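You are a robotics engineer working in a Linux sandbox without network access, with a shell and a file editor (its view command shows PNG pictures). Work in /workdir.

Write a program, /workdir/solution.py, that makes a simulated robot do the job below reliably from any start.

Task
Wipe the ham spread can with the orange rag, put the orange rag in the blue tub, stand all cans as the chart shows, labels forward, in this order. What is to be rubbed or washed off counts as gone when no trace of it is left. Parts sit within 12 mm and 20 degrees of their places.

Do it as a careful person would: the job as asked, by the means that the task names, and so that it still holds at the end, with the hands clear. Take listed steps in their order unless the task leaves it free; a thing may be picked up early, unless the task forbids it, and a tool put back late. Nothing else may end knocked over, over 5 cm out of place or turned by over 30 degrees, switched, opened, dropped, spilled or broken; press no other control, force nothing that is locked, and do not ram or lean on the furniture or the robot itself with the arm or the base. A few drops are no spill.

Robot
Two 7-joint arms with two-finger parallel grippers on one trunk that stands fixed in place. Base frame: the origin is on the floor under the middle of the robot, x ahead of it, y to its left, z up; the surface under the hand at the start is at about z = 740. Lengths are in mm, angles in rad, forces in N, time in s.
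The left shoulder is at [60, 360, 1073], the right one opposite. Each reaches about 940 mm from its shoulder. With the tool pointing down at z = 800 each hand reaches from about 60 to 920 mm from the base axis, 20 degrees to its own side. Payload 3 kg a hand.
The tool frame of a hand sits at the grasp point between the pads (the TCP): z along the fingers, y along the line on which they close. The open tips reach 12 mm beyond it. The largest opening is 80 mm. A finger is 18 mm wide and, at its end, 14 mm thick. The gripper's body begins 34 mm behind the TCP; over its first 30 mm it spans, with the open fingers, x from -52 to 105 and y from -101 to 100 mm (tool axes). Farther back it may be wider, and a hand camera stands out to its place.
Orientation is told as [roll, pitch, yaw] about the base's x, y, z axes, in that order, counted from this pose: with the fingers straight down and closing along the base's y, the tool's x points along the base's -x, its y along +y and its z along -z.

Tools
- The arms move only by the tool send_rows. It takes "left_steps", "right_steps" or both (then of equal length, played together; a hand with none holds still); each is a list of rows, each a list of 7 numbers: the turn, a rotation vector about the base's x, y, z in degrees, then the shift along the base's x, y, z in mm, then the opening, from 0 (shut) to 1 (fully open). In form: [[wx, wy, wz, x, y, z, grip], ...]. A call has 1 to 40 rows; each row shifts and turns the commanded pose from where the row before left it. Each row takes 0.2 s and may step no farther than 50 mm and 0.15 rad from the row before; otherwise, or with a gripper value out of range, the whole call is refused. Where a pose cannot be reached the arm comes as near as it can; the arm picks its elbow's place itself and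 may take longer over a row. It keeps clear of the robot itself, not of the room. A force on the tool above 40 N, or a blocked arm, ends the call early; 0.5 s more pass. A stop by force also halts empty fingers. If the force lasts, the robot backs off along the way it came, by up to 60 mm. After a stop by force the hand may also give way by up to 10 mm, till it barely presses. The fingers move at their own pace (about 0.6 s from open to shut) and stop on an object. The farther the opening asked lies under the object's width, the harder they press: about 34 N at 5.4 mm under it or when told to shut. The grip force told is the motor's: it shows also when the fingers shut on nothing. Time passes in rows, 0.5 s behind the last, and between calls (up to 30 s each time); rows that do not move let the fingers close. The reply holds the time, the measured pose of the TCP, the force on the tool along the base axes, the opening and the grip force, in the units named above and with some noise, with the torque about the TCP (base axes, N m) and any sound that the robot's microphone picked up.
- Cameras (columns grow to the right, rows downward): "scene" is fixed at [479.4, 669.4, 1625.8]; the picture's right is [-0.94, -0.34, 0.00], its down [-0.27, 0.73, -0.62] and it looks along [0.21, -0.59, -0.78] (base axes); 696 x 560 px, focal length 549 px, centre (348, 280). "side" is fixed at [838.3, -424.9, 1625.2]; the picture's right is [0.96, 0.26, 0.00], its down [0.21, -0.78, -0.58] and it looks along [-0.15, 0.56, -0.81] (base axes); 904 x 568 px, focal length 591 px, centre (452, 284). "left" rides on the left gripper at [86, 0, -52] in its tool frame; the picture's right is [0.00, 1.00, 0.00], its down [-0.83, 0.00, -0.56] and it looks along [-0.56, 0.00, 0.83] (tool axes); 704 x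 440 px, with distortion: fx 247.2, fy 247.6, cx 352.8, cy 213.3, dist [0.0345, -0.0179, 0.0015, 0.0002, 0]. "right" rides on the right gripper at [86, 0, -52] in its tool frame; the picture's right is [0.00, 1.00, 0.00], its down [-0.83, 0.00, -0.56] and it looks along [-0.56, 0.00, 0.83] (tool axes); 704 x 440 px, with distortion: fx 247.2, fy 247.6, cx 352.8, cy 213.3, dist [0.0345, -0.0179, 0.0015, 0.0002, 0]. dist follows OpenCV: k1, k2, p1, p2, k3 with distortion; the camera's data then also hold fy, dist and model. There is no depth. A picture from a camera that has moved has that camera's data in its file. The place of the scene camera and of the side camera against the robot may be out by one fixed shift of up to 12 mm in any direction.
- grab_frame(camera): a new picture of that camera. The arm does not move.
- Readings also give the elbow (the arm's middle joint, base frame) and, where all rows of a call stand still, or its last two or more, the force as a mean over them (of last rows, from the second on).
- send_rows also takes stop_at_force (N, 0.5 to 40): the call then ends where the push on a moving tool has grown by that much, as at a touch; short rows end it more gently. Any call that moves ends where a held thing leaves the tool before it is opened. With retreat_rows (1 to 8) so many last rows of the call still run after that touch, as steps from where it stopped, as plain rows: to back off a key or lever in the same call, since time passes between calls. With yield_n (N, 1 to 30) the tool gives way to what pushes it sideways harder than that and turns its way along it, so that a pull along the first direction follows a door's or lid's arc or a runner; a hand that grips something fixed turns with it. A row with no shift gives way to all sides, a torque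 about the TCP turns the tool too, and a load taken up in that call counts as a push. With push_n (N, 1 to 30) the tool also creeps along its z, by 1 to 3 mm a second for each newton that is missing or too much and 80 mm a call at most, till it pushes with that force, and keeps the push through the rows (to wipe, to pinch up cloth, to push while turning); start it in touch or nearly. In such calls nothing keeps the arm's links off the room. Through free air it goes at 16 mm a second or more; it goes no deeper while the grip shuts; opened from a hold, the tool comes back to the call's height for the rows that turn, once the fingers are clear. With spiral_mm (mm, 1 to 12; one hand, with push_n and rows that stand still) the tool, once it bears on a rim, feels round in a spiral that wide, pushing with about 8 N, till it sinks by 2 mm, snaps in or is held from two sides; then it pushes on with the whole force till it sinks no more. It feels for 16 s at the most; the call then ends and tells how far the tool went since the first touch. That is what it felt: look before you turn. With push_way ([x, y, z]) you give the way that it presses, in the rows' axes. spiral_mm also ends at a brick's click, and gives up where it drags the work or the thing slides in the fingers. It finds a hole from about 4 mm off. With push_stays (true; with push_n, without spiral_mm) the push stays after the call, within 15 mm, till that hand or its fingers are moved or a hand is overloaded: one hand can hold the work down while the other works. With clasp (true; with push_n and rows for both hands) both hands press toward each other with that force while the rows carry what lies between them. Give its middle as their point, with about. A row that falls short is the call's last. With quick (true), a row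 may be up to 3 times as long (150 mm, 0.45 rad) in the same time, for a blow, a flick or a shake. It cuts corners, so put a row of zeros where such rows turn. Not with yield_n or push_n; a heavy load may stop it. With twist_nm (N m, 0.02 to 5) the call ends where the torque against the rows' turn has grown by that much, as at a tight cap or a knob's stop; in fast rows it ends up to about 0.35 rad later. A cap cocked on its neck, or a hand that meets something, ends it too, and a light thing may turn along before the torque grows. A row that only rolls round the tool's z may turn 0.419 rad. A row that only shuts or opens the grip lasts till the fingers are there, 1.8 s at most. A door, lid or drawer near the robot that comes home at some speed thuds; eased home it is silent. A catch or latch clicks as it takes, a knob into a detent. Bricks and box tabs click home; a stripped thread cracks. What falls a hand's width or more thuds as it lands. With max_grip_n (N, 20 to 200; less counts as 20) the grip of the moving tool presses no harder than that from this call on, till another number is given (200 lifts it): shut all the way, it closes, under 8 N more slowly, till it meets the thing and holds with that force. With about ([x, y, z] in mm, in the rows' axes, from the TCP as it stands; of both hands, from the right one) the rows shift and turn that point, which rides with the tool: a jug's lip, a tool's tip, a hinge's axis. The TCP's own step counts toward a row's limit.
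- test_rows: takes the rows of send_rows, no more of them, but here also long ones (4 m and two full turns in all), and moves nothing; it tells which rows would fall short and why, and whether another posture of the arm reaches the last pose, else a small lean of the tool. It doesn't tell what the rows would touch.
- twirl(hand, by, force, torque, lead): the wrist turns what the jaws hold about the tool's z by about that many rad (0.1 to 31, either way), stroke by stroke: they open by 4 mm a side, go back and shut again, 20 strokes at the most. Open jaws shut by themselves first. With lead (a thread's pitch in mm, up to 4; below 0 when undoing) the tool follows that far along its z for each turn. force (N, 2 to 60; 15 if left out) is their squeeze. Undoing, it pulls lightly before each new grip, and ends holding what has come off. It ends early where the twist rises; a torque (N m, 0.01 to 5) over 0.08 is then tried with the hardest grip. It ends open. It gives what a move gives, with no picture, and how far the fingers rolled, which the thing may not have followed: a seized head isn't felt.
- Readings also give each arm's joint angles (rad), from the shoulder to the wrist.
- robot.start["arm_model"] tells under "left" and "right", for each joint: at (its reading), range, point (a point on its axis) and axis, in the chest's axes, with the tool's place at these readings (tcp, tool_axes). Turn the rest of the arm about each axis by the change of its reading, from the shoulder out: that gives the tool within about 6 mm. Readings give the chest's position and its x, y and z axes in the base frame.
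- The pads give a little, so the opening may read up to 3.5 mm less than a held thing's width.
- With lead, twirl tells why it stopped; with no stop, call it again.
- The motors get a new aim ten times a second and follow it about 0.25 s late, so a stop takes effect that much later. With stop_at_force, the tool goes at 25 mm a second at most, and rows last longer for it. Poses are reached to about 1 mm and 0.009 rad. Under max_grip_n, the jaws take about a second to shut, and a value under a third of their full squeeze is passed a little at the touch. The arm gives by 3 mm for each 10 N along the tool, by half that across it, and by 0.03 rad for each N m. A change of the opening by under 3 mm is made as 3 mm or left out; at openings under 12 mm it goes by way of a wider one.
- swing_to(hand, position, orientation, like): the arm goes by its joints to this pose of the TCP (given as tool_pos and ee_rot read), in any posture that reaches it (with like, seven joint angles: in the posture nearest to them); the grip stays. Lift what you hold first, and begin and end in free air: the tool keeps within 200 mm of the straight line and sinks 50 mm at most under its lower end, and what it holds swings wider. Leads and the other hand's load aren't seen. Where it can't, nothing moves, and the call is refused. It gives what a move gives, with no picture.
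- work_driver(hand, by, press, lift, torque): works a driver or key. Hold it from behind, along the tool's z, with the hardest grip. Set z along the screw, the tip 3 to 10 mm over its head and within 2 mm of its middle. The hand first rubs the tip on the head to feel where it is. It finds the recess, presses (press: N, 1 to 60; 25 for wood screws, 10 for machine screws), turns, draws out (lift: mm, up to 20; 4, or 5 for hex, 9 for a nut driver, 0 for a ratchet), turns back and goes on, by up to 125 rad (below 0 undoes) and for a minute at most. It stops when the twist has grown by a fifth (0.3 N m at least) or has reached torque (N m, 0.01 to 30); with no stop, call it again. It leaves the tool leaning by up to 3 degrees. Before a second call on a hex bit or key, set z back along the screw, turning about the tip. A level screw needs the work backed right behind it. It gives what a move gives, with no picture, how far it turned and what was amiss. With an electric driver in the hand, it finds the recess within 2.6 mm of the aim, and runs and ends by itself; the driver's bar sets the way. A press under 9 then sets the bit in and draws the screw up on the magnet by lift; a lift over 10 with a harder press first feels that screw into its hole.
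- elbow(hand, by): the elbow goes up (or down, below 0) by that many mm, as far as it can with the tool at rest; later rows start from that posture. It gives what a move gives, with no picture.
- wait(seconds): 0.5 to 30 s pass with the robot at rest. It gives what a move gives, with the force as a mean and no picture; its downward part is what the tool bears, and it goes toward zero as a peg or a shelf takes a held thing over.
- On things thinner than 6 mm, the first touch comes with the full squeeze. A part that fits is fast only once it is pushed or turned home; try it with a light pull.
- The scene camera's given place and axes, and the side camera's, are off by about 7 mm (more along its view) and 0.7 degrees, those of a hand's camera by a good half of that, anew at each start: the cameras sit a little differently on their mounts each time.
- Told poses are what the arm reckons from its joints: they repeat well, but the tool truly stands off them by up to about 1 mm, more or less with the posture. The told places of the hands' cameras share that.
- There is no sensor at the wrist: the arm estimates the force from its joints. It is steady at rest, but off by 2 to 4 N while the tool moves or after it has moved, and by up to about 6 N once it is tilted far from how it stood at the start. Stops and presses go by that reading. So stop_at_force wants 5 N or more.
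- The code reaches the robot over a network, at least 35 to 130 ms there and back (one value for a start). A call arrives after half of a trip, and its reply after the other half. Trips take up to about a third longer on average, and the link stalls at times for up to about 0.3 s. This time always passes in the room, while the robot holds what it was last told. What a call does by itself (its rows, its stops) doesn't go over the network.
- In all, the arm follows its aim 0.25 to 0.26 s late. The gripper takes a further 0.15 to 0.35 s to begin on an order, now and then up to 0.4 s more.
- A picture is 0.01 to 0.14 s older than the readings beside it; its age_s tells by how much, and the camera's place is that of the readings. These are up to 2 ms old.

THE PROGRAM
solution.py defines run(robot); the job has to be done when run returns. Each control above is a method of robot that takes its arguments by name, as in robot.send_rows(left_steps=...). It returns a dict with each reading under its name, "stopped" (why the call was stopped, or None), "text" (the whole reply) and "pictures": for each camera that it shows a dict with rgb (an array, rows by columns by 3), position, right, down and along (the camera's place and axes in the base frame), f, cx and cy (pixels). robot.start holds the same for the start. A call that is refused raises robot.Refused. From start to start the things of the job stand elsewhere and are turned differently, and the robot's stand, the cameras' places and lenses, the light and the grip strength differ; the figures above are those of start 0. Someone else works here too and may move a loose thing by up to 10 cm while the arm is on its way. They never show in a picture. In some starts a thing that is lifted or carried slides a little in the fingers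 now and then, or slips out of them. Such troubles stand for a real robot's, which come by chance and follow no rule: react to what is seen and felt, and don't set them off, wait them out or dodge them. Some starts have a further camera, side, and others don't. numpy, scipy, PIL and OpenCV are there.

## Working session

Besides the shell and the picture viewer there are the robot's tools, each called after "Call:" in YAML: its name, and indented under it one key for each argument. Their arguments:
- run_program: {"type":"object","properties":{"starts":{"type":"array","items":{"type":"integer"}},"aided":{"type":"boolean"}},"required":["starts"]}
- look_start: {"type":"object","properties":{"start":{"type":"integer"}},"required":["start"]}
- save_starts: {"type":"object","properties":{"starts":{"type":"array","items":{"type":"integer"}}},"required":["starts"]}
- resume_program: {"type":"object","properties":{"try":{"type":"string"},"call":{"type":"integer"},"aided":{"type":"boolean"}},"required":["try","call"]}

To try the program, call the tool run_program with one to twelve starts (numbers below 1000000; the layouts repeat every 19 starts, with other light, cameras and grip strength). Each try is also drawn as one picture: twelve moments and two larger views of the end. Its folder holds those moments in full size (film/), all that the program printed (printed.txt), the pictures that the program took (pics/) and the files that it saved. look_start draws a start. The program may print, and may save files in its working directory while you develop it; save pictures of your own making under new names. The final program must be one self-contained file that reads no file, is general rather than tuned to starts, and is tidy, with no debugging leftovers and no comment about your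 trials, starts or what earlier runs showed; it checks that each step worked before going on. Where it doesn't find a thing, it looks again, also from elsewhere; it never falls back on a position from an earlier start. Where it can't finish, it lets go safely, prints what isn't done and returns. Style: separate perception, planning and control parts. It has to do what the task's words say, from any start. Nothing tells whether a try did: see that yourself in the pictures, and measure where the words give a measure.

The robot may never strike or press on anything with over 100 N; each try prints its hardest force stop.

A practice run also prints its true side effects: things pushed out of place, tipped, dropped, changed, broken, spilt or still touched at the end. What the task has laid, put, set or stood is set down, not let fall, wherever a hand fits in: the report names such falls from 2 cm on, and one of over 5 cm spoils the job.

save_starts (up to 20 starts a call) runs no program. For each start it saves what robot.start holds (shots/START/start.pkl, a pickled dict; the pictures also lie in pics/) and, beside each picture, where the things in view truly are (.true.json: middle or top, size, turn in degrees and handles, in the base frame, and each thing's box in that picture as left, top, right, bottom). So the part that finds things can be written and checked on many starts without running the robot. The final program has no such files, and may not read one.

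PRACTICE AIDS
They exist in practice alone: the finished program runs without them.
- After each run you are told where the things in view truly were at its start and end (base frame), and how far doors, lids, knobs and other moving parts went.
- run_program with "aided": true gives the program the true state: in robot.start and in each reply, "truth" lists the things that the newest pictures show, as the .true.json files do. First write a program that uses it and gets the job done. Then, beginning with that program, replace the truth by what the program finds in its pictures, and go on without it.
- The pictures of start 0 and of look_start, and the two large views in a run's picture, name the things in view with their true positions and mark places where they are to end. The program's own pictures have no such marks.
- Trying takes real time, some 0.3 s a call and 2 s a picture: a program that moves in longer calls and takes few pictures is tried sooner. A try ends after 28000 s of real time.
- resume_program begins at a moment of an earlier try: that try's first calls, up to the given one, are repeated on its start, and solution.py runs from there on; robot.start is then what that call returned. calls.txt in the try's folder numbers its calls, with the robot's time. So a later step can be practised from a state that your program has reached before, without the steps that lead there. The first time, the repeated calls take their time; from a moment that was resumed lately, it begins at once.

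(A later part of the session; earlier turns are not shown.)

```bash
cd /workdir && cat src/20_camera.py src/45_scene.py src/50_reach.py src/55_room.py
```

```text
# ======================================================================================
# Perception: pictures and the calibration of the hand cameras
# ======================================================================================

class View:
    """One picture of a hand camera. `mount` corrects the camera's told place (shift, rotation)."""

    def __init__(self, picture, hand, tool, gap, mount):
        self.hand, self.tool, self.gap, self.mount = hand, tool, gap, mount
        self.colours = np.asarray(picture["rgb"], np.float32)
        self.told_position = np.asarray(picture["position"], float)
        axes = np.stack([picture["right"], picture["down"], picture["along"]], 1)
        self.told_axes = Rotation.from_matrix(axes).as_matrix()
        self.focal = np.array([picture["f"], picture.get("fy", picture["f"])])
        self.centre = np.array([picture["cx"], picture["cy"]])
        self.dist = np.asarray(picture.get("dist", np.zeros(5)), float)
        self.refresh()

    def place(self, mount):
        """The camera's position and axes for a given correction of its mount."""
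        return (self.told_position + self.told_axes @ mount[:3],
                self.told_axes @ Rotation.from_rotvec(mount[3:]).as_matrix())

    def refresh(self):
        """Take over the present correction and blank out the hand's own fingers and body."""
        self.position, self.axes = self.place(self.mount)
        self.clear = np.full(self.colours.shape[:2], 255, np.uint8)
        self.clear[[0, 1, -2, -1], :] = self.clear[:, [0, 1, -2, -1]] = 0
        tcp, axes = self.tool
        inner = self.gap / 2
        for side in (-1, 1):
            pad = box_corners((-11, side * (inner - 1), -11), (11, side * (inner + 16), 14))
            knee = box_corners((-12, side * (inner + 4), -11), (12, side * (inner + 17), -10))
            root = box_corners((-14, side * (inner - 2), -46), (14, side * (inner + 29), -30))
            self.blank(tcp + pad @ axes.T)
            self.blank(tcp + np.vstack([knee, root]) @ axes.T)
        self.blank(tcp + box_corners((-30, -95, -70), (24, 95, -42)) @ axes.T)

    def blank(self, corners):
        ahead = (corners - self.position) @ self.axes[:, 2] > 5
        if ahead.sum() > 2:
            pixels = np.clip(self.project(corners[ahead])[0], -4000, 4000)
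            cv2.fillConvexPoly(self.clear, cv2.convexHull(pixels.astype(np.int32)), 0)

    def project(self, points):
        """Pixels of points, and whether each lies within the lens's field."""
        local = (points - self.position) @ self.axes
        depth = np.maximum(local[..., 2], 1e-3)
        x, y = local[..., 0] / depth, local[..., 1] / depth
        r2 = x * x + y * y
        inside = (local[..., 2] > 5) & (r2 < 3.6)
        r2 = np.minimum(r2, 3.6)
        k1, k2, p1, p2, k3 = self.dist
        gain = 1 + r2 * (k1 + r2 * (k2 + r2 * k3))
        xy = np.clip(x * y, -2, 2)
        u = x * gain + 2 * p1 * xy + p2 * (r2 + 2 * np.minimum(x * x, 3.6))
        v = y * gain + 2 * p2 * xy + p1 * (r2 + 2 * np.minimum(y * y, 3.6))
        return np.stack([u, v], -1) * self.focal + self.centre, inside

    def read(self, pixels):
        """Colours at pixels (any leading shape), and whether each is in clear view."""
        shape = pixels.shape[:-1]
        grid = np.clip(pixels, -9, 9999).astype(np.float32).reshape(-1, shape[-1], 2)
        colours = cv2.remap(self.colours, grid, None, cv2.INTER_LINEAR).reshape(shape + (3,))
        return colours, cv2.remap(self.clear, grid, None, cv2.INTER_NEAREST).reshape(shape) > 0

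    def sample(self, points):
        """Colours in the direction of points, and whether each is in clear view."""
        pixels, inside = self.project(points)
        colours, seen = self.read(pixels)
        return colours, seen & inside

    def without(self, solids):
        """This view with convex solids (each an array of corners) blanked out."""
        other = copy.copy(self)
        other.clear = self.clear.copy()
        for corners in solids:
            other.blank(corners)
        return other


class Plan:
    """A square raster over the table, as seen from above."""

    def __init__(self, x, y, step):
        self.origin, self.step = np.array([x[0], y[0]], float), step
        self.xy = np.stack(np.meshgrid(np.arange(*x, step), np.arange(*y, step), indexing="ij"), -1)

    @classmethod
    def around(cls, point, reach, step):
        return cls((point[0] - reach, point[0] + reach + step / 2),
                   (point[1] - reach, point[1] + reach + step / 2), step)

    def points(self, z):
        return np.dstack([self.xy, np.full(self.xy.shape[:2], float(z))])

    def place(self, index):
        return self.origin + np.asarray(index, float) * self.step


def steepness(view, points):
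    """Sine of the angle under which the camera looks down on points."""
    return unit(view.position - points)[..., 2]


def top_down_features(view, sift):
    """Features of the picture laid flat on the table: their rays (camera axes) and descriptors."""
    plan = Plan.around(view.position + 110 * unit(view.axes[:, 2] * [1, 1, 0]), 400, 1.0)
    points = plan.points(TABLE_Z)
    colours, seen = view.sample(points)
    seen = ndimage.binary_erosion(seen & (steepness(view, points) > 0.5), iterations=5)
    keys, marks = sift.detectAndCompute(colours.mean(-1).astype(np.uint8), seen.astype(np.uint8))
    if marks is None:
        return np.zeros((0, 3)), np.zeros((0, 128), np.float32)
    flat = np.array([[*plan.place(key.pt[::-1]), TABLE_Z] for key in keys])
    return unit((flat - view.position) @ view.axes), np.sqrt(marks / marks.sum(1, keepdims=True))


def ray_miss(from_a, ray_a, from_b, ray_b):
    """By what angle (rad) pairs of rays miss each other, and where they come nearest."""
    normal = np.cross(ray_a, ray_b)
    size = np.linalg.norm(normal, axis=1) + 1e-9
    between = from_b - from_a
    far_a = np.sum(np.cross(between, ray_b) * normal, 1) / size ** 2
    far_b = np.sum(np.cross(between, ray_a) * normal, 1) / size ** 2
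    miss = np.sum(between * normal, 1) / size / np.hypot(far_a, far_b)
    return miss, from_a + ray_a * far_a[:, None]


def calibrate(views, mounts):
    """Correct both cameras' mounts so that rays to the same feature meet. Returns how many do."""
    sift = cv2.SIFT_create(1500, contrastThreshold=0.012, edgeThreshold=7)
    features = [top_down_features(view, sift) for view in views]
    pairs, rays = [], []
    for (a, (rays_a, marks_a)), (b, (rays_b, marks_b)) in itertools.combinations(enumerate(features), 2):
        if min(len(rays_a), len(rays_b)) < 10:
            continue
        on_table = [v.position + (r @ v.axes.T) * ((TABLE_Z + 30 - v.position[2]) / (r @ v.axes[2]))[:, None]
                    for v, r in ((views[a], rays_a), (views[b], rays_b))]
        apart = np.hypot(*(on_table[0][:, None, k] - on_table[1][None, :, k] for k in (0, 1)))
        unlike = np.where(apart < 120, 2.0001 - 2 * marks_a @ marks_b.T, 2.0)
        best = unlike.argmin(1)
        first, second = np.partition(unlike, 1, axis=1)[:, :2].T
        for i in np.flatnonzero((first < 0.6 * second) & (first < 0.2)
                                & (unlike.argmin(0)[best] == np.arange(len(best)))):
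            pairs.append((a, b))
            rays.append((rays_a[i], rays_b[best[i]]))
    if len(pairs) < 50:
        return 0
    pairs, rays = np.array(pairs), np.array(rays)
    spread = np.tile([5.0, 5.0, 5.0, 0.01, 0.01, 0.01], 2)

    def misses(guess):
        both = dict(zip(HANDS, (guess * spread).reshape(2, 6)))
        positions, axes = map(np.array, zip(*(view.place(both[view.hand]) for view in views)))
        world = np.einsum("nkij,nkj->nki", axes[pairs], rays)
        return ray_miss(positions[pairs[:, 0]], world[:, 0], positions[pairs[:, 1]], world[:, 1])

    guess = np.concatenate([mounts[hand] for hand in HANDS]) / spread
    for tolerance in (0.03, 0.012, 0.005, 0.003):
        miss, meet = misses(guess)
        good = (np.abs(miss) < 3 * tolerance) & (np.abs(meet[:, 2] - TABLE_Z - 50) < 90)
        guess = least_squares(lambda g: np.append(misses(g)[0][good] / tolerance, 0.3 * g),
                              guess, loss="soft_l1", f_scale=0.6).x
    for hand, mount in zip(HANDS, (guess * spread).reshape(2, 6)):
        mounts[hand][:] = mount
    for view in views:
        view.refresh()
    return int(np.sum(np.abs(misses(guess)[0]) < 0.004))


# ======================================================================================
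# Perception: what is known of the scene as a whole
# ======================================================================================

TRAY_MARGIN, TRAY_TOP = 44.0, TABLE_Z + 22.0          # the rim, round the middles of the outer cans


@dataclass(eq=False)
class Scene:
    """The things on the table as last seen."""
    stand: Frame
    chart: Frame                      # a guess until the chart has been read
    wanted: dict = None               # the kind of can for each cell
    tub: Frame = None
    rag: Rag = None
    overhang: float = np.inf          # mm of the tub's rim under the rag; infinite if the rag isn't in it
    cans: list = field(default_factory=list)
    trays: list = field(default_factory=list)           # frame and half size of each
    stocked: set = field(default_factory=set)           # the cells in which a can has been set down
    bare_spots: list = field(default_factory=list)      # where a can may be stood for a new grip
    bad_grips: list = field(default_factory=list)       # hand and pose of each grip that went wrong

    @property
    def forward(self):
        return self.stand.heading + 180.0

    def cell_foot(self, cell):
        return self.stand.world(cell_middle(cell))

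    def cell_of(self, can):
        """The cell that the can stands in or on, or None."""
        cell = min(CELLS, key=lambda cell: distance(self.cell_foot(cell), can.foot))
        return cell if distance(self.cell_foot(cell), can.foot) < 35 else None

    def stands_firm(self, can):
        """Whether the can stands upright on the table, in a tray or in a cell."""
        return can.upright and (can.foot[2] < TRAY_Z + 6 or self.cell_of(can) is not None)

    def is_home(self, can):
        """Whether the can has been stood as the chart shows, with a good margin to what is allowed."""
        cell = self.cell_of(can)
        return (cell in self.stocked and self.wanted[cell] == can.kind and can.lean < 4
                and distance(self.cell_foot(cell), can.foot) < 8.5 and abs(wrap(can.front - self.forward)) < 11)

    def open_cells(self):
        done = {self.cell_of(can) for can in self.cans if self.is_home(can)}
        return [cell for cell in CELLS if cell not in done]

    def missing_kinds(self, cans):
        return list((Counter(self.wanted.values()) - Counter(can.kind for can in cans)).elements())

    def off_stand(self, point):
        """How far a point lies outside the stand's outline; negative within it."""
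        return float(np.max(np.abs(self.stand.local(point)[:2]) - [1.5 * ROW_PITCH, 2 * COLUMN_PITCH]))

    def off_tub(self, point):
        """How far a point lies outside the tub's outline; negative within it."""
        return float(np.max(np.abs(self.tub.local(point)[:2]) - TUB_HALF))

    def cans_but(self, can):
        return [other for other in self.cans if other is not can]


def find_cans(views, scene):
    """All cans on the table; while one is missing, also the lids whose labels can't be read, without a kind."""
    feet = [foot for foot in lid_spots(views, Plan(*WORK_AREA, 2.0), TRAY_Z + CAN_H, 0.27)
            if scene.off_stand(foot) > 15]
    for cell in CELLS:
        middle = scene.cell_foot(cell)
        feet += [foot for foot in lid_spots(views, Plan.around(middle, 60, 2.0), middle[2] + CAN_H, 0.27)
                 if distance(foot, middle) < 28][:1]
    lids = [Can.standing(foot) for foot in feet]
    missed = [Can.standing(can.foot) for can in scene.cans
              if can.upright and all(distance(can.foot, foot) > 40 for foot in feet)]
    studied = [can_under_lid(guess, lids, views) for guess in lids + missed]
    cans = [can for can in studied if can.match > SURE_MATCH]

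    space = scene.stand.world(np.mgrid[-300:176:7.5, -620:621:7.5, CAN_R:205:7.5].T.reshape(-1, 64, 3) + UP * TABLE_Z)
    board = on_chart(scene.chart, *np.mgrid[-1:1:7j, -1:1:7j].reshape(2, -1) * CHART_HALF[:, None])
    for kind in scene.missing_kinds(cans):
        cans += filter(None, [find_stray(views, kind, cans, space, [board])])

    unread = [lid for lid in lids if all(distance(lid.centre[:2], can.centre[:2]) > 50 for can in cans)]
    return cans + unread[:len(scene.missing_kinds(cans))]


def find_trays(scene):
    """The delivery trays, told from the cans that fill them on each side of the stand."""
    trays = []
    for side in (1, -1):
        feet = [can.foot[:2] for can in scene.cans if can.upright and can.kind != NO_KIND
                and scene.off_stand(can.foot) > 0 and side * scene.stand.local(can.foot)[1] > 0]
        if len(feet) > 3:
            middle, size, heading = cv2.minAreaRect(np.array(feet, np.float32))
            trays.append((Frame(np.array(middle), heading), np.array(size) / 2 + TRAY_MARGIN))
    return trays


# ======================================================================================
# Planning: poses and what the arms can reach
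# ======================================================================================

SHOULDER = {hand: np.array([60.0, 360.0 * SIDE[hand], 1073.0]) for hand in HANDS}
UPPER_ARM, FOREARM, FOREARM_KINK = 326.6, 392.8, np.radians(12.1)
HAND_LENGTH, WRIST_OFFSET = 207.0, 88.0
LONGEST_REACH = 715.0                 # shoulder to wrist, with the elbow still a little bent
ROLL_RANGE = (-188.0, 96.0)           # of the last joint, well within its stops


@dataclass(frozen=True, eq=False)
class Pose:
    """A pose of a hand, with angles as for tool_axes. The fields may also be arrays of many poses."""
    position: np.ndarray
    yaw: float
    tilt: float
    bank: float = 0.0

    @property
    def axes(self):
        return tool_axes(self.yaw, self.tilt, self.bank)

    def shifted(self, shift):
        return replace(self, position=self.position + shift)

    def raised(self, by):
        return self.shifted(np.multiply.outer(by, UP))

    def backed(self, by):
        """Raised in the plane of the pads, so that they slide past what is between them."""
        return self.shifted(by * np.cross(level(self.yaw), self.axes[..., 1]))

    def at_height(self, z):
        return self.raised(z - self.position[..., 2])

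    def __getitem__(self, index):
        angles = np.broadcast_arrays(self.yaw, self.tilt, self.bank)
        return Pose(self.position[index], *(angle[index] for angle in angles))


def bearing(hand, position):
    return heading_of(position - SHOULDER[hand])


def hand_pose(hand, position, yaw, tilt, bank=0.0):
    """The pose with its yaw counted in the one turn that this hand's wrist can make."""
    middle = bearing(hand, np.asarray(position, float)) + SIDE[hand] * np.mean(ROLL_RANGE)
    return Pose(np.asarray(position, float), middle + wrap(yaw - middle), tilt, bank)


def pose_of(hand, position, axes):
    """The pose(s) with the given tool axes."""
    return hand_pose(hand, position, heading_of(axes[..., 1]) - 90,
                     np.degrees(np.arctan2(-axes[..., 2, 0], -axes[..., 2, 2])),
                     np.degrees(np.arcsin(np.clip(axes[..., 2, 1], -1, 1))))


def posture(hand, pose):
    """Wrist point, wrist bend and last joint's angle of the arm with its elbow up."""
    x, y, z = np.moveaxis(pose.axes, -1, 0)
    root = pose.position - HAND_LENGTH * z - SHOULDER[hand]
    forearm = unit(root)
    for _ in range(6):
        offset = unit(forearm - np.sum(forearm * z, -1, keepdims=True) * z + 1e-9)
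        wrist = root - WRIST_OFFSET * offset
        span = np.linalg.norm(wrist, axis=-1)
        droop = np.arccos(np.clip((span ** 2 + FOREARM ** 2 - UPPER_ARM ** 2) / (2 * span * FOREARM), -1, 1))
        slope = (np.arcsin(wrist[..., 2] / span) - droop - FOREARM_KINK)[..., None]
        forearm = unit(wrist * [1, 1, 0]) * np.cos(slope) + UP * np.sin(slope)
    bend = np.degrees(np.arccos(np.clip(np.sum(forearm * z, -1), -1, 1)))
    plain = pose.yaw - bearing(hand, pose.position)
    roll = plain + wrap(-np.degrees(np.arctan2(np.sum(offset * y, -1), -np.sum(offset * x, -1))) - plain)
    return wrist + SHOULDER[hand], bend, SIDE[hand] * roll


def reach_to_spare(hand, pose):
    """How many mm farther the arm could stretch at each pose; negative where it can't take the pose."""
    wrist, bend, roll = posture(hand, pose)
    spare = LONGEST_REACH - np.linalg.norm(wrist - SHOULDER[hand], axis=-1)
    return np.where((bend > 12) & (bend < 150) & (roll > ROLL_RANGE[0]) & (roll < ROLL_RANGE[1]), spare, -99.0)


def within_reach(hand, pose, spare=0.0):
    """The pose(s), drawn toward the shoulder until the arm has that much length to spare."""
    for _ in range(3):
        arm = posture(hand, pose)[0] - SHOULDER[hand]
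        excess = np.maximum(np.linalg.norm(arm, axis=-1) + spare - LONGEST_REACH, 0)
        pose = replace(pose, position=pose.position - excess[..., None] * unit(arm * [1, 1, 0]))
    return pose


def blend(start, end, shares):
    """Poses at the given shares of the way from start to end."""
    return Pose(*(a + np.multiply.outer(shares, b - a) for a, b in zip(astuple(start), astuple(end))))


# ======================================================================================
# Planning: room for the hand, and ways through the air
# ======================================================================================

def box_edges(low, high, spacing=14.0):
    """Points along the edges of a box."""
    marks = [np.linspace(a, b, int(np.ceil(abs(b - a) / spacing)) + 1) for a, b in zip(low, high)]
    points = np.array(list(itertools.product(*marks)))
    return points[np.sum((points == low) | (points == high), axis=1) >= 2]


HAND_BODY = np.vstack([                                               # tool frame
    box_edges((-21, -102, -110), (21, 102, -34), 19.0),
    box_edges((-52, -15, -80), (-30, 15, -44)),
    box_edges((75, -13, -84), (111, 13, -48)),
    np.linspace((28, 0, -88), (80, 0, -62), 5),
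    *(48 * level(np.arange(0.0, 360.0, 30.0)) - UP * back for back in (110, 155, 200, 250))])
HANGING_RAG = np.vstack([level(np.arange(0.0, 360.0, 30.0)) * [long, wide, 0] + UP * down
                         for long, wide, down in ((30, 16, 10), (75, 42, 70), (75, 42, 125), (20, 20, 150))])


def finger_points(gap):
    one = np.vstack([box_edges((-10.5, gap / 2, -6), (10.5, gap / 2 + 15, 12.5), 11.0),
                     box_corners((-10.5, gap / 2 + 15, -35), (10.5, gap / 2 + 26, -25))])
    return np.vstack([one, one * [1, -1, 1]])


def hand_points(gap, load=()):
    return np.vstack([HAND_BODY, finger_points(gap), np.reshape(load, (-1, 3))])


def placed(pose, points):
    """Points of the tool frame at each of the poses."""
    return pose.position[..., None, :] + points @ np.swapaxes(pose.axes, -1, -2)


def room_to_can(points, can):
    """Distance of points from a can and from all that is under it."""
    axis = can.axes[:, 2] * (1 if can.axes[2, 2] > 0 else -1)
    cos, sin = axis[2], np.hypot(*axis[:2])
    if sin < 0.02:
        return np.maximum(distance(points[..., :2], can.centre[:2]) - CAN_R, points[..., 2] - can.centre[2] - CAN_H / 2)
    x, y, z = np.moveaxis((points - can.centre) @ turn_z(heading_of(axis)), -1, 0)
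    aside = np.maximum(np.hypot(np.maximum(np.abs(x) - sin * CAN_H / 2, 0), y) - CAN_R,
                       np.abs(x) - sin * CAN_H / 2 - cos * CAN_R)
    return np.max([aside, np.hypot(np.maximum(z * cos - x * sin, 0), y) - CAN_R, z * cos + x * sin - CAN_H / 2], axis=0)


@dataclass(frozen=True, eq=False)
class Block:
    """A box on the table; a hollow one has only its walls."""
    frame: Frame
    half: np.ndarray
    top: float
    hollow: bool = False

    def room(self, points):
        aside = np.max(np.abs(self.frame.local(points)[..., :2]) - self.half, axis=-1)
        return np.maximum(np.abs(aside + 2) - 4 if self.hollow else aside, points[..., 2] - self.top)


def stand_blocks(stand):
    """The steps of the stand up to their lips, and its back wall."""
    steps = [(cell_middle((row, 1.5)) + UP * LIP_H, ROW_PITCH / 2 + 3) for row in range(ROWS)]
    back = (cell_middle((ROWS - 1, 1.5)) + [ROW_PITCH / 2, 0, BACK_H], 6.0)
    return [Block(Frame(stand.world(top)[:2], stand.heading), np.array([half, 2 * COLUMN_PITCH + 5]), top[2])
            for top, half in steps + [back]]


LOW_FLOOR = TRAY_Z + 2.0


class Obstacles:
    """What a hand must keep clear of. Everything counts as solid down to the table."""

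    def __init__(self, scene=None, but=None, floor=TRAY_TOP + 2):
        self.cans, self.blocks, self.chart, self.floor = [], [], None, floor
        if scene is not None:
            self.cans, self.chart = scene.cans_but(but), scene.chart
            self.blocks = stand_blocks(scene.stand) + [Block(*tray, TRAY_TOP, True) for tray in scene.trays]
            if scene.tub is not None:
                self.blocks.append(Block(scene.tub, TUB_HALF, TUB_TOP + 3, True))

    def room(self, points):
        """The least distance of each set of points (last axis but one) from the obstacles."""
        room = points[..., 2] - self.floor
        low, high = points.reshape(-1, 3).min(0), points.reshape(-1, 3).max(0)
        for can in self.cans:
            if np.all((can.centre > low - 90) & (can.centre < high + 90)):
                room = np.minimum(room, room_to_can(points, can))
        for block in self.blocks:
            if block.top > max(self.floor, low[2] - 70):
                room = np.minimum(room, block.room(points))
        if self.chart is not None:
            x, y, z = np.moveaxis(self.chart.local(points) - UP * CHART_MIDDLE_Z, -1, 0)
            before = z * np.sin(CHART_LEAN) - x * np.cos(CHART_LEAN)
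            room = np.minimum(room, np.max([before, np.abs(y) - CHART_HALF[1],
                                            z - CHART_HALF[0] * np.cos(CHART_LEAN)], axis=0) - 6)
        return room.min(-1)


OVER_CANS = TRAY_Z + CAN_H + 14.0     # all that travels stays above any can that stands at table height
TRAVEL_ROOM = 12.0


def plain_route(hand, start, goal, obstacles, points):
    """Legs that go straight through free air, or else up, across as low as may be, and down; or None."""
    shares = np.linspace(0, 1, 25)
    spare = 24 * np.sqrt(np.sin(np.pi * shares))
    straight = within_reach(hand, blend(start, goal, shares), spare)
    swept = placed(straight, points)
    if (swept[..., 2].min() > OVER_CANS and obstacles.room(swept).min() > 2 * TRAVEL_ROOM
            and reach_to_spare(hand, straight[1:]).min() > -5):
        return [straight]
    hangs = np.max(-placed(blend(start, goal, shares).at_height(0.0), points)[..., 2])
    lowest = max(start.position[2], goal.position[2], OVER_CANS + hangs)
    for z in lowest + np.arange(0, 130, 8.0):
        across = within_reach(hand, blend(start.at_height(z), goal.at_height(z), shares), spare)
        if reach_to_spare(hand, across[1:]).min() < -5:
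            return None
        if obstacles.room(placed(across, points)).min() >= TRAVEL_ROOM:
            up = within_reach(hand, blend(start, start.at_height(z), shares[::4]))
            down = within_reach(hand, blend(goal.at_height(z), goal, shares[::4]))
            return [leg for leg in (up, across, down) if leg is across or np.ptp(leg.position[:, 2]) > 0.5]
    return None


def route(hand, start, goal, obstacles, points):
    """A plain route if there is one, or else one that turns the hand at a place nearer the robot."""
    legs = plain_route(hand, start, goal, obstacles, points)
    if legs is None:
        z = max(start.position[2], goal.position[2], OVER_CANS + 120)
        near = np.array([570.0, SIDE[hand] * 200.0, z])
        stops = [start] + [Pose(near, pose.yaw - bearing(hand, pose.position) + bearing(hand, near), 0.0)
                           for pose in (start, goal)] + [goal]
        parts = [plain_route(hand, a, b, obstacles, points) for a, b in zip(stops, stops[1:])]
        legs = None if any(part is None for part in parts) else sum(parts, [])
    return legs


def easiest_pose(hand, point, obstacles, points, lift=0.0, along=None, past=(0.0, 0.0),
                 tilts=(0, 10, -10, 20, -20, 30)):
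    """The least awkward pose at a point from which the hand can also rise by `lift`, and its cost.

    With `along`, the fingers are to close along that heading if they can. With `past`, the TCP
    stands that far beyond the point and to its left, as seen from the hand's camera.
    """
    yaw, tilt = (grid.ravel().astype(float) for grid in np.meshgrid(np.arange(0, 360, 10), tilts))
    poses = hand_pose(hand, point + past[0] * level(yaw) + past[1] * level(yaw + 90), yaw, tilt)
    spare = np.minimum(reach_to_spare(hand, poses), reach_to_spare(hand, poses.raised(lift)))
    room = obstacles.room(placed(poses, points))
    costs = (np.abs(tilt - tilts[0]) / 8 + np.abs(poses.yaw - bearing(hand, point)) / 120
             + 0.2 * np.maximum(16 - room, 0) + np.maximum(1.3 - spare / 20, 0) ** 2)
    if along is not None:
        costs += 4 * np.cos(np.radians(yaw - along)) ** 2
    costs[(spare < 6) | (room < 4)] = np.inf
    return poses[costs.argmin()], costs.min()
```

```bash
cd /workdir && cat src/60_moves.py src/70_control.py src/75_looking.py
```

```text
# ======================================================================================
# Planning: grips on a can
# ======================================================================================

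YAW_STEP = 5.0
TILTS, DEPTHS = (0.0, 12, -12, 22, -22, 30, -30, 37, -37, 45, -45), (20.0, 15, 11)
GRIPS = np.meshgrid(np.arange(0, 360, YAW_STEP), TILTS, DEPTHS, indexing="ij")      # depth: of the TCP under the lid
OPEN_GAP, STRAY_GAP, RELEASE_GAP = 67.0, 70.0, 62.0
PALM = 32.5                           # how far a can may reach behind the TCP
HOVER, LIFT = 62.0, CAN_H + 15.0


@dataclass(frozen=True, eq=False)
class Move:
    """A can taken by one hand at a pose, and set down as `goal` shows it."""
    hand: str
    can: Can
    pick: Pose
    goal: Can

    @property
    def held(self):
        return self.can.held_in((self.pick.position, self.pick.axes))


def resting_pose(hand, held, goal):
    """The pose of the hand that brings a held can (given in the tool's frame) to the goal(s)."""
    axes = goal.axes @ held.axes.T
    return pose_of(hand, goal.centre - axes @ held.centre, axes)


def pose_costs(hand, poses, obstacles, points, least_room, allowed=True):
    """How awkward it is to take or leave a can at each of the poses; infinite where it can't be done."""
    spare = np.minimum(reach_to_spare(hand, poses), reach_to_spare(hand, poses.raised(LIFT)))
    costs, fits = np.full(spare.shape, np.inf), (spare > 1.5) & allowed
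    if fits.any():
        poses = poses[fits]
        wrist, _, roll = posture(hand, poses)
        room = np.minimum(obstacles.room(placed(poses, points)), obstacles.room(wrist[:, None]) - 60)
        costs[fits] = np.where(room < least_room, np.inf,
                               np.abs(poses.tilt) / 15 * np.where(poses.tilt < 0, 1.3, 1.0) + np.abs(poses.bank) / 15
                               + 0.3 * np.maximum(10 - room, 0) + np.maximum(1.3 - spare[fits] / 20, 0) ** 2
                               + ((roll - np.mean(ROLL_RANGE)) / np.ptp(ROLL_RANGE) * 2) ** 4)
    return costs


def standing_grips(hand, foot, obstacles):
    """The poses of GRIPS on a can that stands at foot, and their costs."""
    yaw, tilt, depth = GRIPS
    poses = hand_pose(hand, foot + UP * (CAN_H - depth[..., None]), yaw, tilt)
    clears_palm = np.abs(level(tilt)[..., 1]) * CAN_R + level(tilt)[..., 0] * depth < PALM
    return poses, pose_costs(hand, poses, obstacles, hand_points(OPEN_GAP - 2), 3.5, clears_palm) + (20 - depth) / 8


CLOSING_HAND = hand_points(STRAY_GAP, finger_points(2 * CAN_R + 2))


def stray_grips(hand, can, obstacles):
    """Grips from all sides near both ends of a can in any pose, and their costs; a row for each slant to its axis."""
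    slant, turn, shallow = (grid.reshape(len(grid), -1) for grid in np.meshgrid(
        np.arange(-180.0, 180.0, 15.0), np.arange(0.0, 360.0, 7.5), (0.0, 4.0, 8.0), indexing="ij"))
    height = np.where(np.abs(slant) <= 90, 1, -1) * (CAN_H / 2 - np.where(np.abs(wrap(2 * slant)) < 80, 19, 14))
    offset = -level(turn) * (shallow * level(slant)[..., 1].round())[..., None]
    poses = pose_of(hand, can.world(height[..., None] * UP + offset), can.axes @ tool_axes(turn, slant))
    allowed = (np.abs(poses.bank) < 36) & (np.abs(poses.tilt) < 62)
    costs = [pose_costs(hand, poses.backed(by), obstacles, CLOSING_HAND, 1.5, allowed) for by in (0.0, 30.0)]
    return poses, np.max(costs, axis=0) + shallow / 5


# ======================================================================================
# Planning: which can goes where next
# ======================================================================================

REGRIP_COST, LAYING_COST = 2.5, 10.0


class Planner:
    """Finds the next move for a scene as it stands."""

    def __init__(self, scene):
        self.scene, self.tables = scene, {}

    def distrust(self, hand, poses):
        """A cost on poses like those at which something went wrong."""
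        return sum(1.5 * (distance(poses.position, bad.position) < 15) * (np.abs(poses.yaw - bad.yaw) < 25)
                   * (1 + (np.abs(poses.tilt - bad.tilt) + np.abs(poses.bank - bad.bank) < 12))
                   for bad_hand, bad in self.scene.bad_grips if bad_hand == hand)

    def grips(self, hand, can, foot):
        """Poses and costs of the grips on the can if it stood at foot."""
        key = (hand, can if distance(can.foot, foot) < 220 else None, tuple(np.round(foot)))
        if key not in self.tables:
            poses, costs = standing_grips(hand, foot, Obstacles(self.scene, but=can))
            self.tables[key] = poses, costs + self.distrust(hand, poses)
        return self.tables[key]

    def is_free(self, can, foot):
        return (self.scene.off_tub(foot) > CAN_R + 8
                and all(room_to_can(foot - UP * 500, other) > CAN_R + 2 for other in self.scene.cans_but(can)))

    def spots_for(self, can):
        scene = self.scene
        spots = scene.bare_spots + [scene.cell_foot(cell) for cell in scene.open_cells()]
        return [spot for spot in spots if self.is_free(can, spot)]

    def between(self, can, start, end):
        """Costs by hand, step of turn and grip of taking the standing can from one foot to another."""
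        ends = [[self.grips(hand, can, foot)[1] for foot in (start, end)] for hand in HANDS]
        return np.array([[pick + np.roll(place, -steps, axis=0) for steps in range(len(pick))] for pick, place in ends])

    def direct(self, can, foot, front, extra=0.0):
        """The best few moves that take a standing can to foot with its label toward front, with their costs."""
        costs = self.between(can, can.foot, foot)[:, round(wrap(front - can.front) / YAW_STEP)]
        for hand, table in zip(HANDS, costs):
            for index in zip(*np.unravel_index(np.argsort(table, axis=None)[:24:2], table.shape)):
                yield table[index] + extra, Move(hand, can, self.grips(hand, can, can.foot)[0][index],
                                                 Can.standing(foot, front, can.kind))

    def by_way_of(self, can, spot, foot=None):
        """Moves to a spot; with foot, they turn the can so that a second move can take it on to there."""
        first = self.between(can, can.foot, spot).min((0, 2, 3, 4))
        second = np.zeros_like(first)
        if foot is not None:
            onward = ndimage.maximum_filter1d(self.between(can, spot, foot).min((0, 2, 3, 4)), 3, mode="wrap")
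            second = onward[(round((self.scene.forward - can.front) / YAW_STEP) - np.arange(len(first))) % len(first)]
        best = np.argmin(first + second)
        return self.direct(can, spot, can.front + best * YAW_STEP, second[best] + REGRIP_COST)

    def first_workable(self, candidates):
        """The cheapest of the moves for which there is a way through the air, or None."""
        for cost, move in sorted(candidates, key=lambda candidate: candidate[0]):
            if np.isfinite(cost) and route(move.hand, move.pick,
                                           resting_pose(move.hand, move.held, move.goal).raised(LIFT),
                                           Obstacles(self.scene, but=move.can),
                                           hand_points(2 * CAN_R, move.held.outline())):
                return move
        return None

    def stocking_move(self):
        """A move toward filling the lowest open step that can be filled, or None."""
        scene = self.scene
        loose = [can for can in scene.cans if scene.stands_firm(can) and not scene.is_home(can)]
        for row in range(ROWS):
            jobs = [(can, scene.cell_foot(cell)) for cell in scene.open_cells() for can in loose
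                    if cell[0] == row and can.kind == scene.wanted[cell] and self.is_free(can, scene.cell_foot(cell))]
            moves = [found for can, foot in jobs for found in self.direct(can, foot, scene.forward)]
            move = self.first_workable(found for found in moves if found[0] < 2 * REGRIP_COST)
            if move is None:
                move = self.first_workable(moves + [found for can, foot in jobs for spot in self.spots_for(can)
                                                    for found in self.by_way_of(can, spot, foot)])
            if move:
                return move
        return None

    def clearing_move(self, cans, point, reach):
        """A move that takes one of the standing cans off the stand and out of reach of a point, or None."""
        spots = [spot for spot in self.scene.bare_spots if distance(spot[:2], point[:2]) > reach]
        return self.first_workable(found for can in cans for spot in spots if self.is_free(can, spot)
                                   for found in self.by_way_of(can, spot))

    def resting_places(self, held, can):
        """Many goals for a held can: upright on a free spot if its lid can be on top, or else lying in a tray."""
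        axis, yaws = held.axes[:, 2], np.arange(0.0, 360.0, 10.0)
        tilt = np.degrees(np.arctan2(-axis[0], -axis[2]))
        centres = [spot + UP * CAN_H / 2 for spot in self.spots_for(can)]
        if not -92 < tilt < 55:
            tilt -= 90 * np.sign(tilt)
            centres = [frame.world([*share * half, TRAY_Z + CAN_R]) for frame, half in self.scene.trays
                       for share in itertools.product((-0.35, 0.0, 0.35), repeat=2)]
        return Can(np.repeat(np.reshape(centres, (-1, 3)), len(yaws), axis=0),
                   np.tile(tool_axes(yaws, tilt) @ held.axes, (len(centres), 1, 1)))

    def best_rest(self, hand, held, can=None):
        """The cost and the goal of the easiest way to set a held can down anywhere."""
        goals = self.resting_places(held, can)
        if not len(goals.centre):
            return np.inf, None
        poses = resting_pose(hand, held, goals)
        fits = Obstacles(self.scene, can, floor=0.0).room(placed(poses.raised(LIP_H + 2), held.outline(0.0))) > 1
        costs = pose_costs(hand, poses, Obstacles(self.scene, can, LOW_FLOOR), hand_points(RELEASE_GAP), 3.0, fits)
        costs += self.distrust(hand, poses) + 1.0 * (goals.centre[:, 2] > TRAY_Z + CAN_H / 2 + 5)
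        goal = Can(goals.centre[costs.argmin()], goals.axes[costs.argmin()], held.kind)
        return costs.min() + LAYING_COST * (not goal.upright), goal

    def rescues(self, can, obstacles):
        """Moves that stand a stray can up or, failing that, lay it in a tray; with their costs."""
        lies_in_tray = abs(can.lean - 90) < 5 and abs(can.centre[2] - TRAY_Z - CAN_R) < 2
        for hand in HANDS:
            poses, costs = stray_grips(hand, can, obstacles)
            for row, table in enumerate(costs + self.distrust(hand, poses)):
                if np.isfinite(table.min()):
                    move = Move(hand, can, poses[row, table.argmin()], can)
                    cost, goal = self.best_rest(hand, move.held, can)
                    if np.isfinite(cost) and (goal.upright or not lies_in_tray):
                        yield table.min() + cost, replace(move, goal=goal)

    def rescue_move(self, can):
        """A move that takes up a stray can, or one of the cans that bar the way to it; or None."""
        scene, obstacles = self.scene, Obstacles(self.scene, can, LOW_FLOOR)
        move = self.first_workable(self.rescues(can, obstacles))
        if move:
            return move
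        movable = [other for other in obstacles.cans if scene.stands_firm(other) and other.kind != NO_KIND]
        obstacles.cans = [other for other in obstacles.cans if other not in movable]
        ways = [(cost, [other for other in movable if room_to_can(placed(way.pick, CLOSING_HAND), other).min() < 4])
                for cost, way in self.rescues(can, obstacles)]
        for _, barring in sorted(ways, key=lambda way: way[0] + 2 * REGRIP_COST * len(way[1]))[:4]:
            move = self.clearing_move(barring, can.centre, 170.0)
            if move:
                return move
        return None

    def next_move(self):
        """First pick up strays, then stock the stand; if it is blocked, take wrong cans out of it."""
        scene = self.scene
        strays = sorted((can for can in scene.cans if not scene.stands_firm(can)), key=lambda can: -can.centre[2])
        misplaced = [can for can in scene.cans if scene.stands_firm(can) and scene.cell_of(can)
                     and can.kind != NO_KIND and not scene.is_home(can)]
        return (next(filter(None, map(self.rescue_move, strays)), None) or self.stocking_move()
                or self.clearing_move(misplaced, scene.stand.origin, 0.0))


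# ======================================================================================
# Control: moving the hands, gripping and taking pictures
# ======================================================================================

class Mishap(Exception):
    """Something did not go as planned; the scene has to be looked at again."""


class FellShort(Mishap):
    """An arm could not take a pose."""


MAX_GAP = 80.0
FREE_PACE, CARRY_PACE = (46.0, 8.0), (32.0, 7.0)      # mm and degrees a row, at the most
STILL = (0.0,) * 6
ELBOW_UP = [0.0, 0.0, 0.0, 2.3, 0.0, 1.0, 0.0]         # joint angles (rad) of an arm in its usual posture


class Rig:
    """The robot, with its latest readings and the corrections of its cameras."""

    def __init__(self, robot):
        self.robot, self.readings = robot, robot.start
        self.mounts = {hand: np.zeros(6) for hand in HANDS}
        self.opening = {hand: min(1.0, self.gap(hand) / MAX_GAP) for hand in HANDS}

    def tool(self, hand):
        """The TCP and the tool's axes as measured."""
        turn = Rotation.from_euler("xyz", self.readings[hand + "_ee_rot"]).as_matrix()
        return np.array(self.readings[hand + "_tool_pos"], float), turn @ TOOL_DOWN

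    def pose(self, hand):
        tcp, axes = self.tool(hand)
        return hand_pose(hand, tcp, heading_of(axes[:, 1]) - 90, np.degrees(np.arctan2(-axes[2, 0], -axes[2, 2])))

    def gap(self, hand):
        return float(self.readings[hand + "_finger_gap"])

    def force(self, hand):
        return np.array(self.readings[hand + "_ft_force"], float)

    def twist(self, hand):
        """How far the upper arm has rolled away from the posture with the elbow up, in rad."""
        return abs(self.readings[hand + "_joint angles"][2])

    def look(self, hand):
        picture = self.robot.grab_frame(camera=hand)["pictures"][hand]
        return View(picture, hand, self.tool(hand), self.gap(hand), self.mounts[hand])

    def send(self, hand, steps, **options):
        """Play steps (turn and shift) at the present opening. Returns why they were stopped, or None."""
        rows = [[*map(float, step), self.opening[hand]] for step in steps]
        for first in range(0, len(rows), 40):
            self.readings = self.robot.send_rows(**{hand + "_steps": rows[first:first + 40]}, **options)
            if self.readings["stopped"]:
                return self.readings["stopped"]
        return None

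    def steps_along(self, hand, legs, pace):
        """Steps that follow each leg (an array of poses) with a soft start and stop."""
        position, axes = self.tool(hand)
        steps = []
        for leg in legs:
            track = np.column_stack([leg.position, leg.yaw, leg.tilt])
            change = np.diff(track, axis=0)
            effort = np.append(0, np.cumsum(1e-6 + np.maximum(np.linalg.norm(change[:, :3], axis=1) / pace[0],
                                                              np.hypot(*change[:, 3:].T) / pace[1])))
            count = int(np.ceil(effort[-1] + 1.2))
            speed = np.minimum(1.0, 0.4 * np.minimum(np.arange(count), np.arange(count)[::-1]) + 0.4)
            speed = speed if speed.sum() >= effort[-1] else np.insert(speed, count // 2, 1.0)
            for mark in np.cumsum(speed) / speed.sum() * effort[-1]:
                *place, yaw, tilt = (np.interp(mark, effort, column) for column in track.T)
                aim = tool_axes(yaw, tilt)
                turn = Rotation.from_matrix(aim @ axes.T).as_rotvec(degrees=True)
                parts = int(np.ceil(max(np.linalg.norm(turn) / 8.5, np.linalg.norm(place - position) / 49.5, 1)))
                steps += [np.append(turn, place - position) / parts] * parts
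                position, axes = np.array(place), aim
        return steps + [STILL]

    def miss(self, hand, pose):
        """How far the hand is from a pose, in mm and degrees."""
        tcp, axes = self.tool(hand)
        return (np.linalg.norm(tcp - pose.position),
                np.degrees(Rotation.from_matrix(axes @ pose.axes.T).magnitude()))

    def follow(self, hand, legs, pace=FREE_PACE):
        """Move through free air along the legs, and check that the hand arrived."""
        stopped = self.send(hand, self.steps_along(hand, legs, pace))
        if stopped:
            raise Mishap(stopped)
        distance, angle = self.miss(hand, legs[-1][-1])
        if distance > 8 or angle > 5:
            raise FellShort(f"the {hand} hand fell short by {distance:.0f} mm and {angle:.0f} degrees")

    def shift_to(self, hand, pose, pace=FREE_PACE):
        self.follow(hand, [blend(self.pose(hand), pose, np.linspace(0, 1, 2))], pace)

    def raise_elbow(self, hand):
        self.readings = self.robot.elbow(hand=hand, by=150)

    def swing_to(self, hand, pose):
        """Go by the joints to a pose in free air, ending with the elbow up."""
        turn = Rotation.from_matrix(pose.axes @ TOOL_DOWN).as_euler("xyz")
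        self.readings = self.robot.swing_to(hand=hand, position=pose.position.tolist(),
                                            orientation=turn.tolist(), like=ELBOW_UP)

    def feel_down(self, hand, z, force):
        """Sink slowly to height z. Returns whether a touch ended the move."""
        drop = self.tool(hand)[0][2] - z
        count = max(1, int(np.ceil(drop / 4.5)))
        stopped = self.send(hand, [(0, 0, 0, 0, 0, -drop / count)] * count, stop_at_force=force)
        if stopped and "as much as was asked" not in stopped:
            raise Mishap(stopped)
        return stopped is not None

    def set_jaws(self, hand, gap):
        """Open or shut the fingers, and return the gap that they reached."""
        self.opening[hand] = gap / MAX_GAP
        self.send(hand, [STILL])
        return self.gap(hand)

    def pinch(self, hand):
        """Shut the fingers while they press lightly on what is under them, and return their gap."""
        self.opening[hand] = 0.0
        self.send(hand, [STILL] * 6, push_n=4.0, push_way=[0, 0, -1])
        return self.gap(hand)


# ======================================================================================
# Control: getting about and looking
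# ======================================================================================

PARKED = np.array([450.0, 420.0, 1060.0])
USUAL_STAND = np.array([780.0, 0.0])
# Poses of the left hand for a look round (the right one mirrors them): place, yaw and tilt.
LOOK_ROUND = [((560, 250, 1010), 0, 0), ((620, 380, 980), -40, 15), ((700, 330, 1000), -100, 0),
              ((690, 200, 1000), -175, -15), ((680, 40, 980), -45, 10), ((640, 120, 970), 30, -10),
              ((690, 160, 1000), 70, 0)]
SHELF_LOOKS = [((-110, 40, 945), -10, 20), ((-70, 130, 960), -25, 15)]      # the same, in the stand's frame
CHART_LOOKS = [(0, -20, 1110), (-50, 60, 1090), (-50, -100, 1090), (-90, 0, 1130)]
RAG_TRAVEL_Z = OVER_CANS + HANGING_RAG[:, 2].max() + 2
RAG_HEIGHTS = TABLE_Z + np.array([10.0, 35.0, 65.0, 95.0])


def other_hand(hand):
    return HANDS[1 - HANDS.index(hand)]


class Surveyor:
    """Moves one hand at a time over the table, with the other one parked, and keeps the scene up to date."""

    def __init__(self, robot):
        self.rig = Rig(robot)
        self.scene = None
        self.rag_hand = None
        self.held = {}                # hand: the can in it, in the tool's frame
        self.parked = set()
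        self.rounds = 0

    def points(self, hand):
        """The hand with what it carries."""
        load = self.held[hand].outline() if hand in self.held else HANGING_RAG if hand == self.rag_hand else ()
        return hand_points(self.rig.gap(hand), load)

    def way_to(self, hand, goal):
        return route(hand, self.rig.pose(hand), goal, Obstacles(self.scene), self.points(hand))

    def go(self, hand, goal):
        legs = self.way_to(hand, goal)
        if legs is None:
            raise Mishap(f"there is no clear way for the {hand} hand")
        self.parked.discard(hand)
        if self.rig.twist(hand) > 0.65:
            self.rig.raise_elbow(hand)
        self.rig.follow(hand, legs, CARRY_PACE if hand in self.held or hand == self.rag_hand else FREE_PACE)

    def park(self, hand):
        """Take the hand out of the way, and bring its arm back into the usual posture."""
        if hand in self.parked:
            return
        rig, rest = self.rig, hand_pose(hand, PARKED * [1, SIDE[hand], 1], 0.0, 0.0)
        try:
            self.go(hand, rest)
        except FellShort:
            rig.swing_to(hand, rest)
        if rig.twist(hand) > 0.3:
            rig.swing_to(hand, rest)
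        self.parked.add(hand)

    def travel(self, hand, goal):
        self.park(other_hand(hand))
        self.go(hand, goal)

    def look(self, hand):
        """A picture, with a rag that hangs from the hand blanked out."""
        view = self.rig.look(hand)
        if hand == self.rag_hand:
            return view.without([placed(replace(self.rig.pose(hand), tilt=0.0), HANGING_RAG)])
        return view

    def looks_from(self, hand, poses):
        """Pictures from those of the poses that the hand can get to."""
        self.park(other_hand(hand))
        views = []
        for pose in poses:
            lowest = RAG_TRAVEL_Z if hand == self.rag_hand else 0.0
            pose = within_reach(hand, pose.at_height(max(pose.position[2], lowest)), 6.0)
            if self.way_to(hand, pose):
                self.go(hand, pose)
                views.append(self.look(hand))
        return views

    def look_round(self):
        """Pictures of the whole table, from somewhat other places each time."""
        shift = np.zeros(3)
        if self.scene is not None:
            shift[:2] = 0.8 * (self.scene.stand.origin - USUAL_STAND)
        views = []
        for hand in sorted(HANDS, key=lambda hand: hand in self.parked):
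            mirror, poses = np.array([1, SIDE[hand], 1]), []
            for count, (place, yaw, tilt) in enumerate(LOOK_ROUND):
                usual = mirror * place
                place = usual + shift + 25 * min(self.rounds, 1) * level(137.0 * (self.rounds + count))
                poses.append(hand_pose(hand, place, SIDE[hand] * yaw + bearing(hand, place) - bearing(hand, usual), tilt))
            if self.scene is not None and any(self.scene.cell_of(can) for can in self.scene.cans):
                stand = self.scene.stand
                poses += [hand_pose(hand, stand.world(mirror * place), stand.heading + SIDE[hand] * yaw, tilt)
                          for place, yaw, tilt in SHELF_LOOKS]
            views += self.looks_from(hand, poses)
        self.rounds += 1
        return views

    def survey(self):
        """Look at everything afresh."""
        views = self.look_round()
        if self.scene is None:
            stand = calibrate(views, self.rig.mounts) > 150 and find_stand(views)
            if not stand:
                raise Mishap("the can stand is not to be seen")
            self.scene = Scene(stand, Frame(stand.world([CHART_BEHIND - 30, 0, 0])[:2], stand.heading))
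        scene = self.scene
        scene.tub = find_tub(views, Plan(*WORK_AREA, 2.5)) or scene.tub
        if scene.tub is None:
            raise Mishap("the tub is not to be seen")
        self.locate_cans(views)
        if self.rag_hand is None:
            self.locate_rag(views, Plan(*WORK_AREA, 3.0), RAG_HEIGHTS)
        if scene.wanted is None:
            self.study_chart()

    def locate_cans(self, views):
        """Find the cans; if one is missing, look closely at unread labels and at where cans stood before."""
        scene = self.scene
        before, scene.cans = scene.cans, find_cans(views, scene)
        if sum(can.kind != NO_KIND for can in scene.cans) < len(CELLS):
            doubtful = [can for can in scene.cans if can.kind == NO_KIND]
            gone = [old for old in before if all(np.linalg.norm(old.centre - can.centre) > 50 for can in scene.cans)]
            scene.cans += gone
            for can in doubtful + gone:
                views = views + self.close_look(can.lid + UP * 60, -30.0, (20, 10, 30, 0, 37))
            scene.cans = find_cans(views, scene)

    def close_look(self, point, beyond, tilts):
        """A picture, or none, taken by the empty hand that gets most easily to about that point."""
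        options = [(*easiest_pose(hand, point, Obstacles(self.scene), self.points(hand), past=(beyond, 0.0),
                                  tilts=tilts), hand) for hand in HANDS if hand != self.rag_hand]
        pose, _, hand = min(options, key=lambda option: option[1] + (option[2] in self.parked))
        return self.looks_from(hand, [pose])

    def locate_rag(self, views, plan, heights):
        scene = self.scene
        scene.rag, overhang = rag_in_tub(views, scene.tub)
        scene.overhang = overhang if scene.rag else np.inf
        scene.rag = scene.rag or find_rag(views, plan, heights)

    def study_chart(self):
        stand = self.scene.stand
        hand = "left" if stand.origin[1] > 0 else "right"
        for place in CHART_LOOKS:
            for view in self.looks_from(hand, [hand_pose(hand, stand.world(place), stand.heading, 50.0)]):
                found = read_chart(view, stand)
                if found:
                    self.scene.chart, self.scene.wanted = found
                    return
        raise Mishap("the chart can't be read")
```

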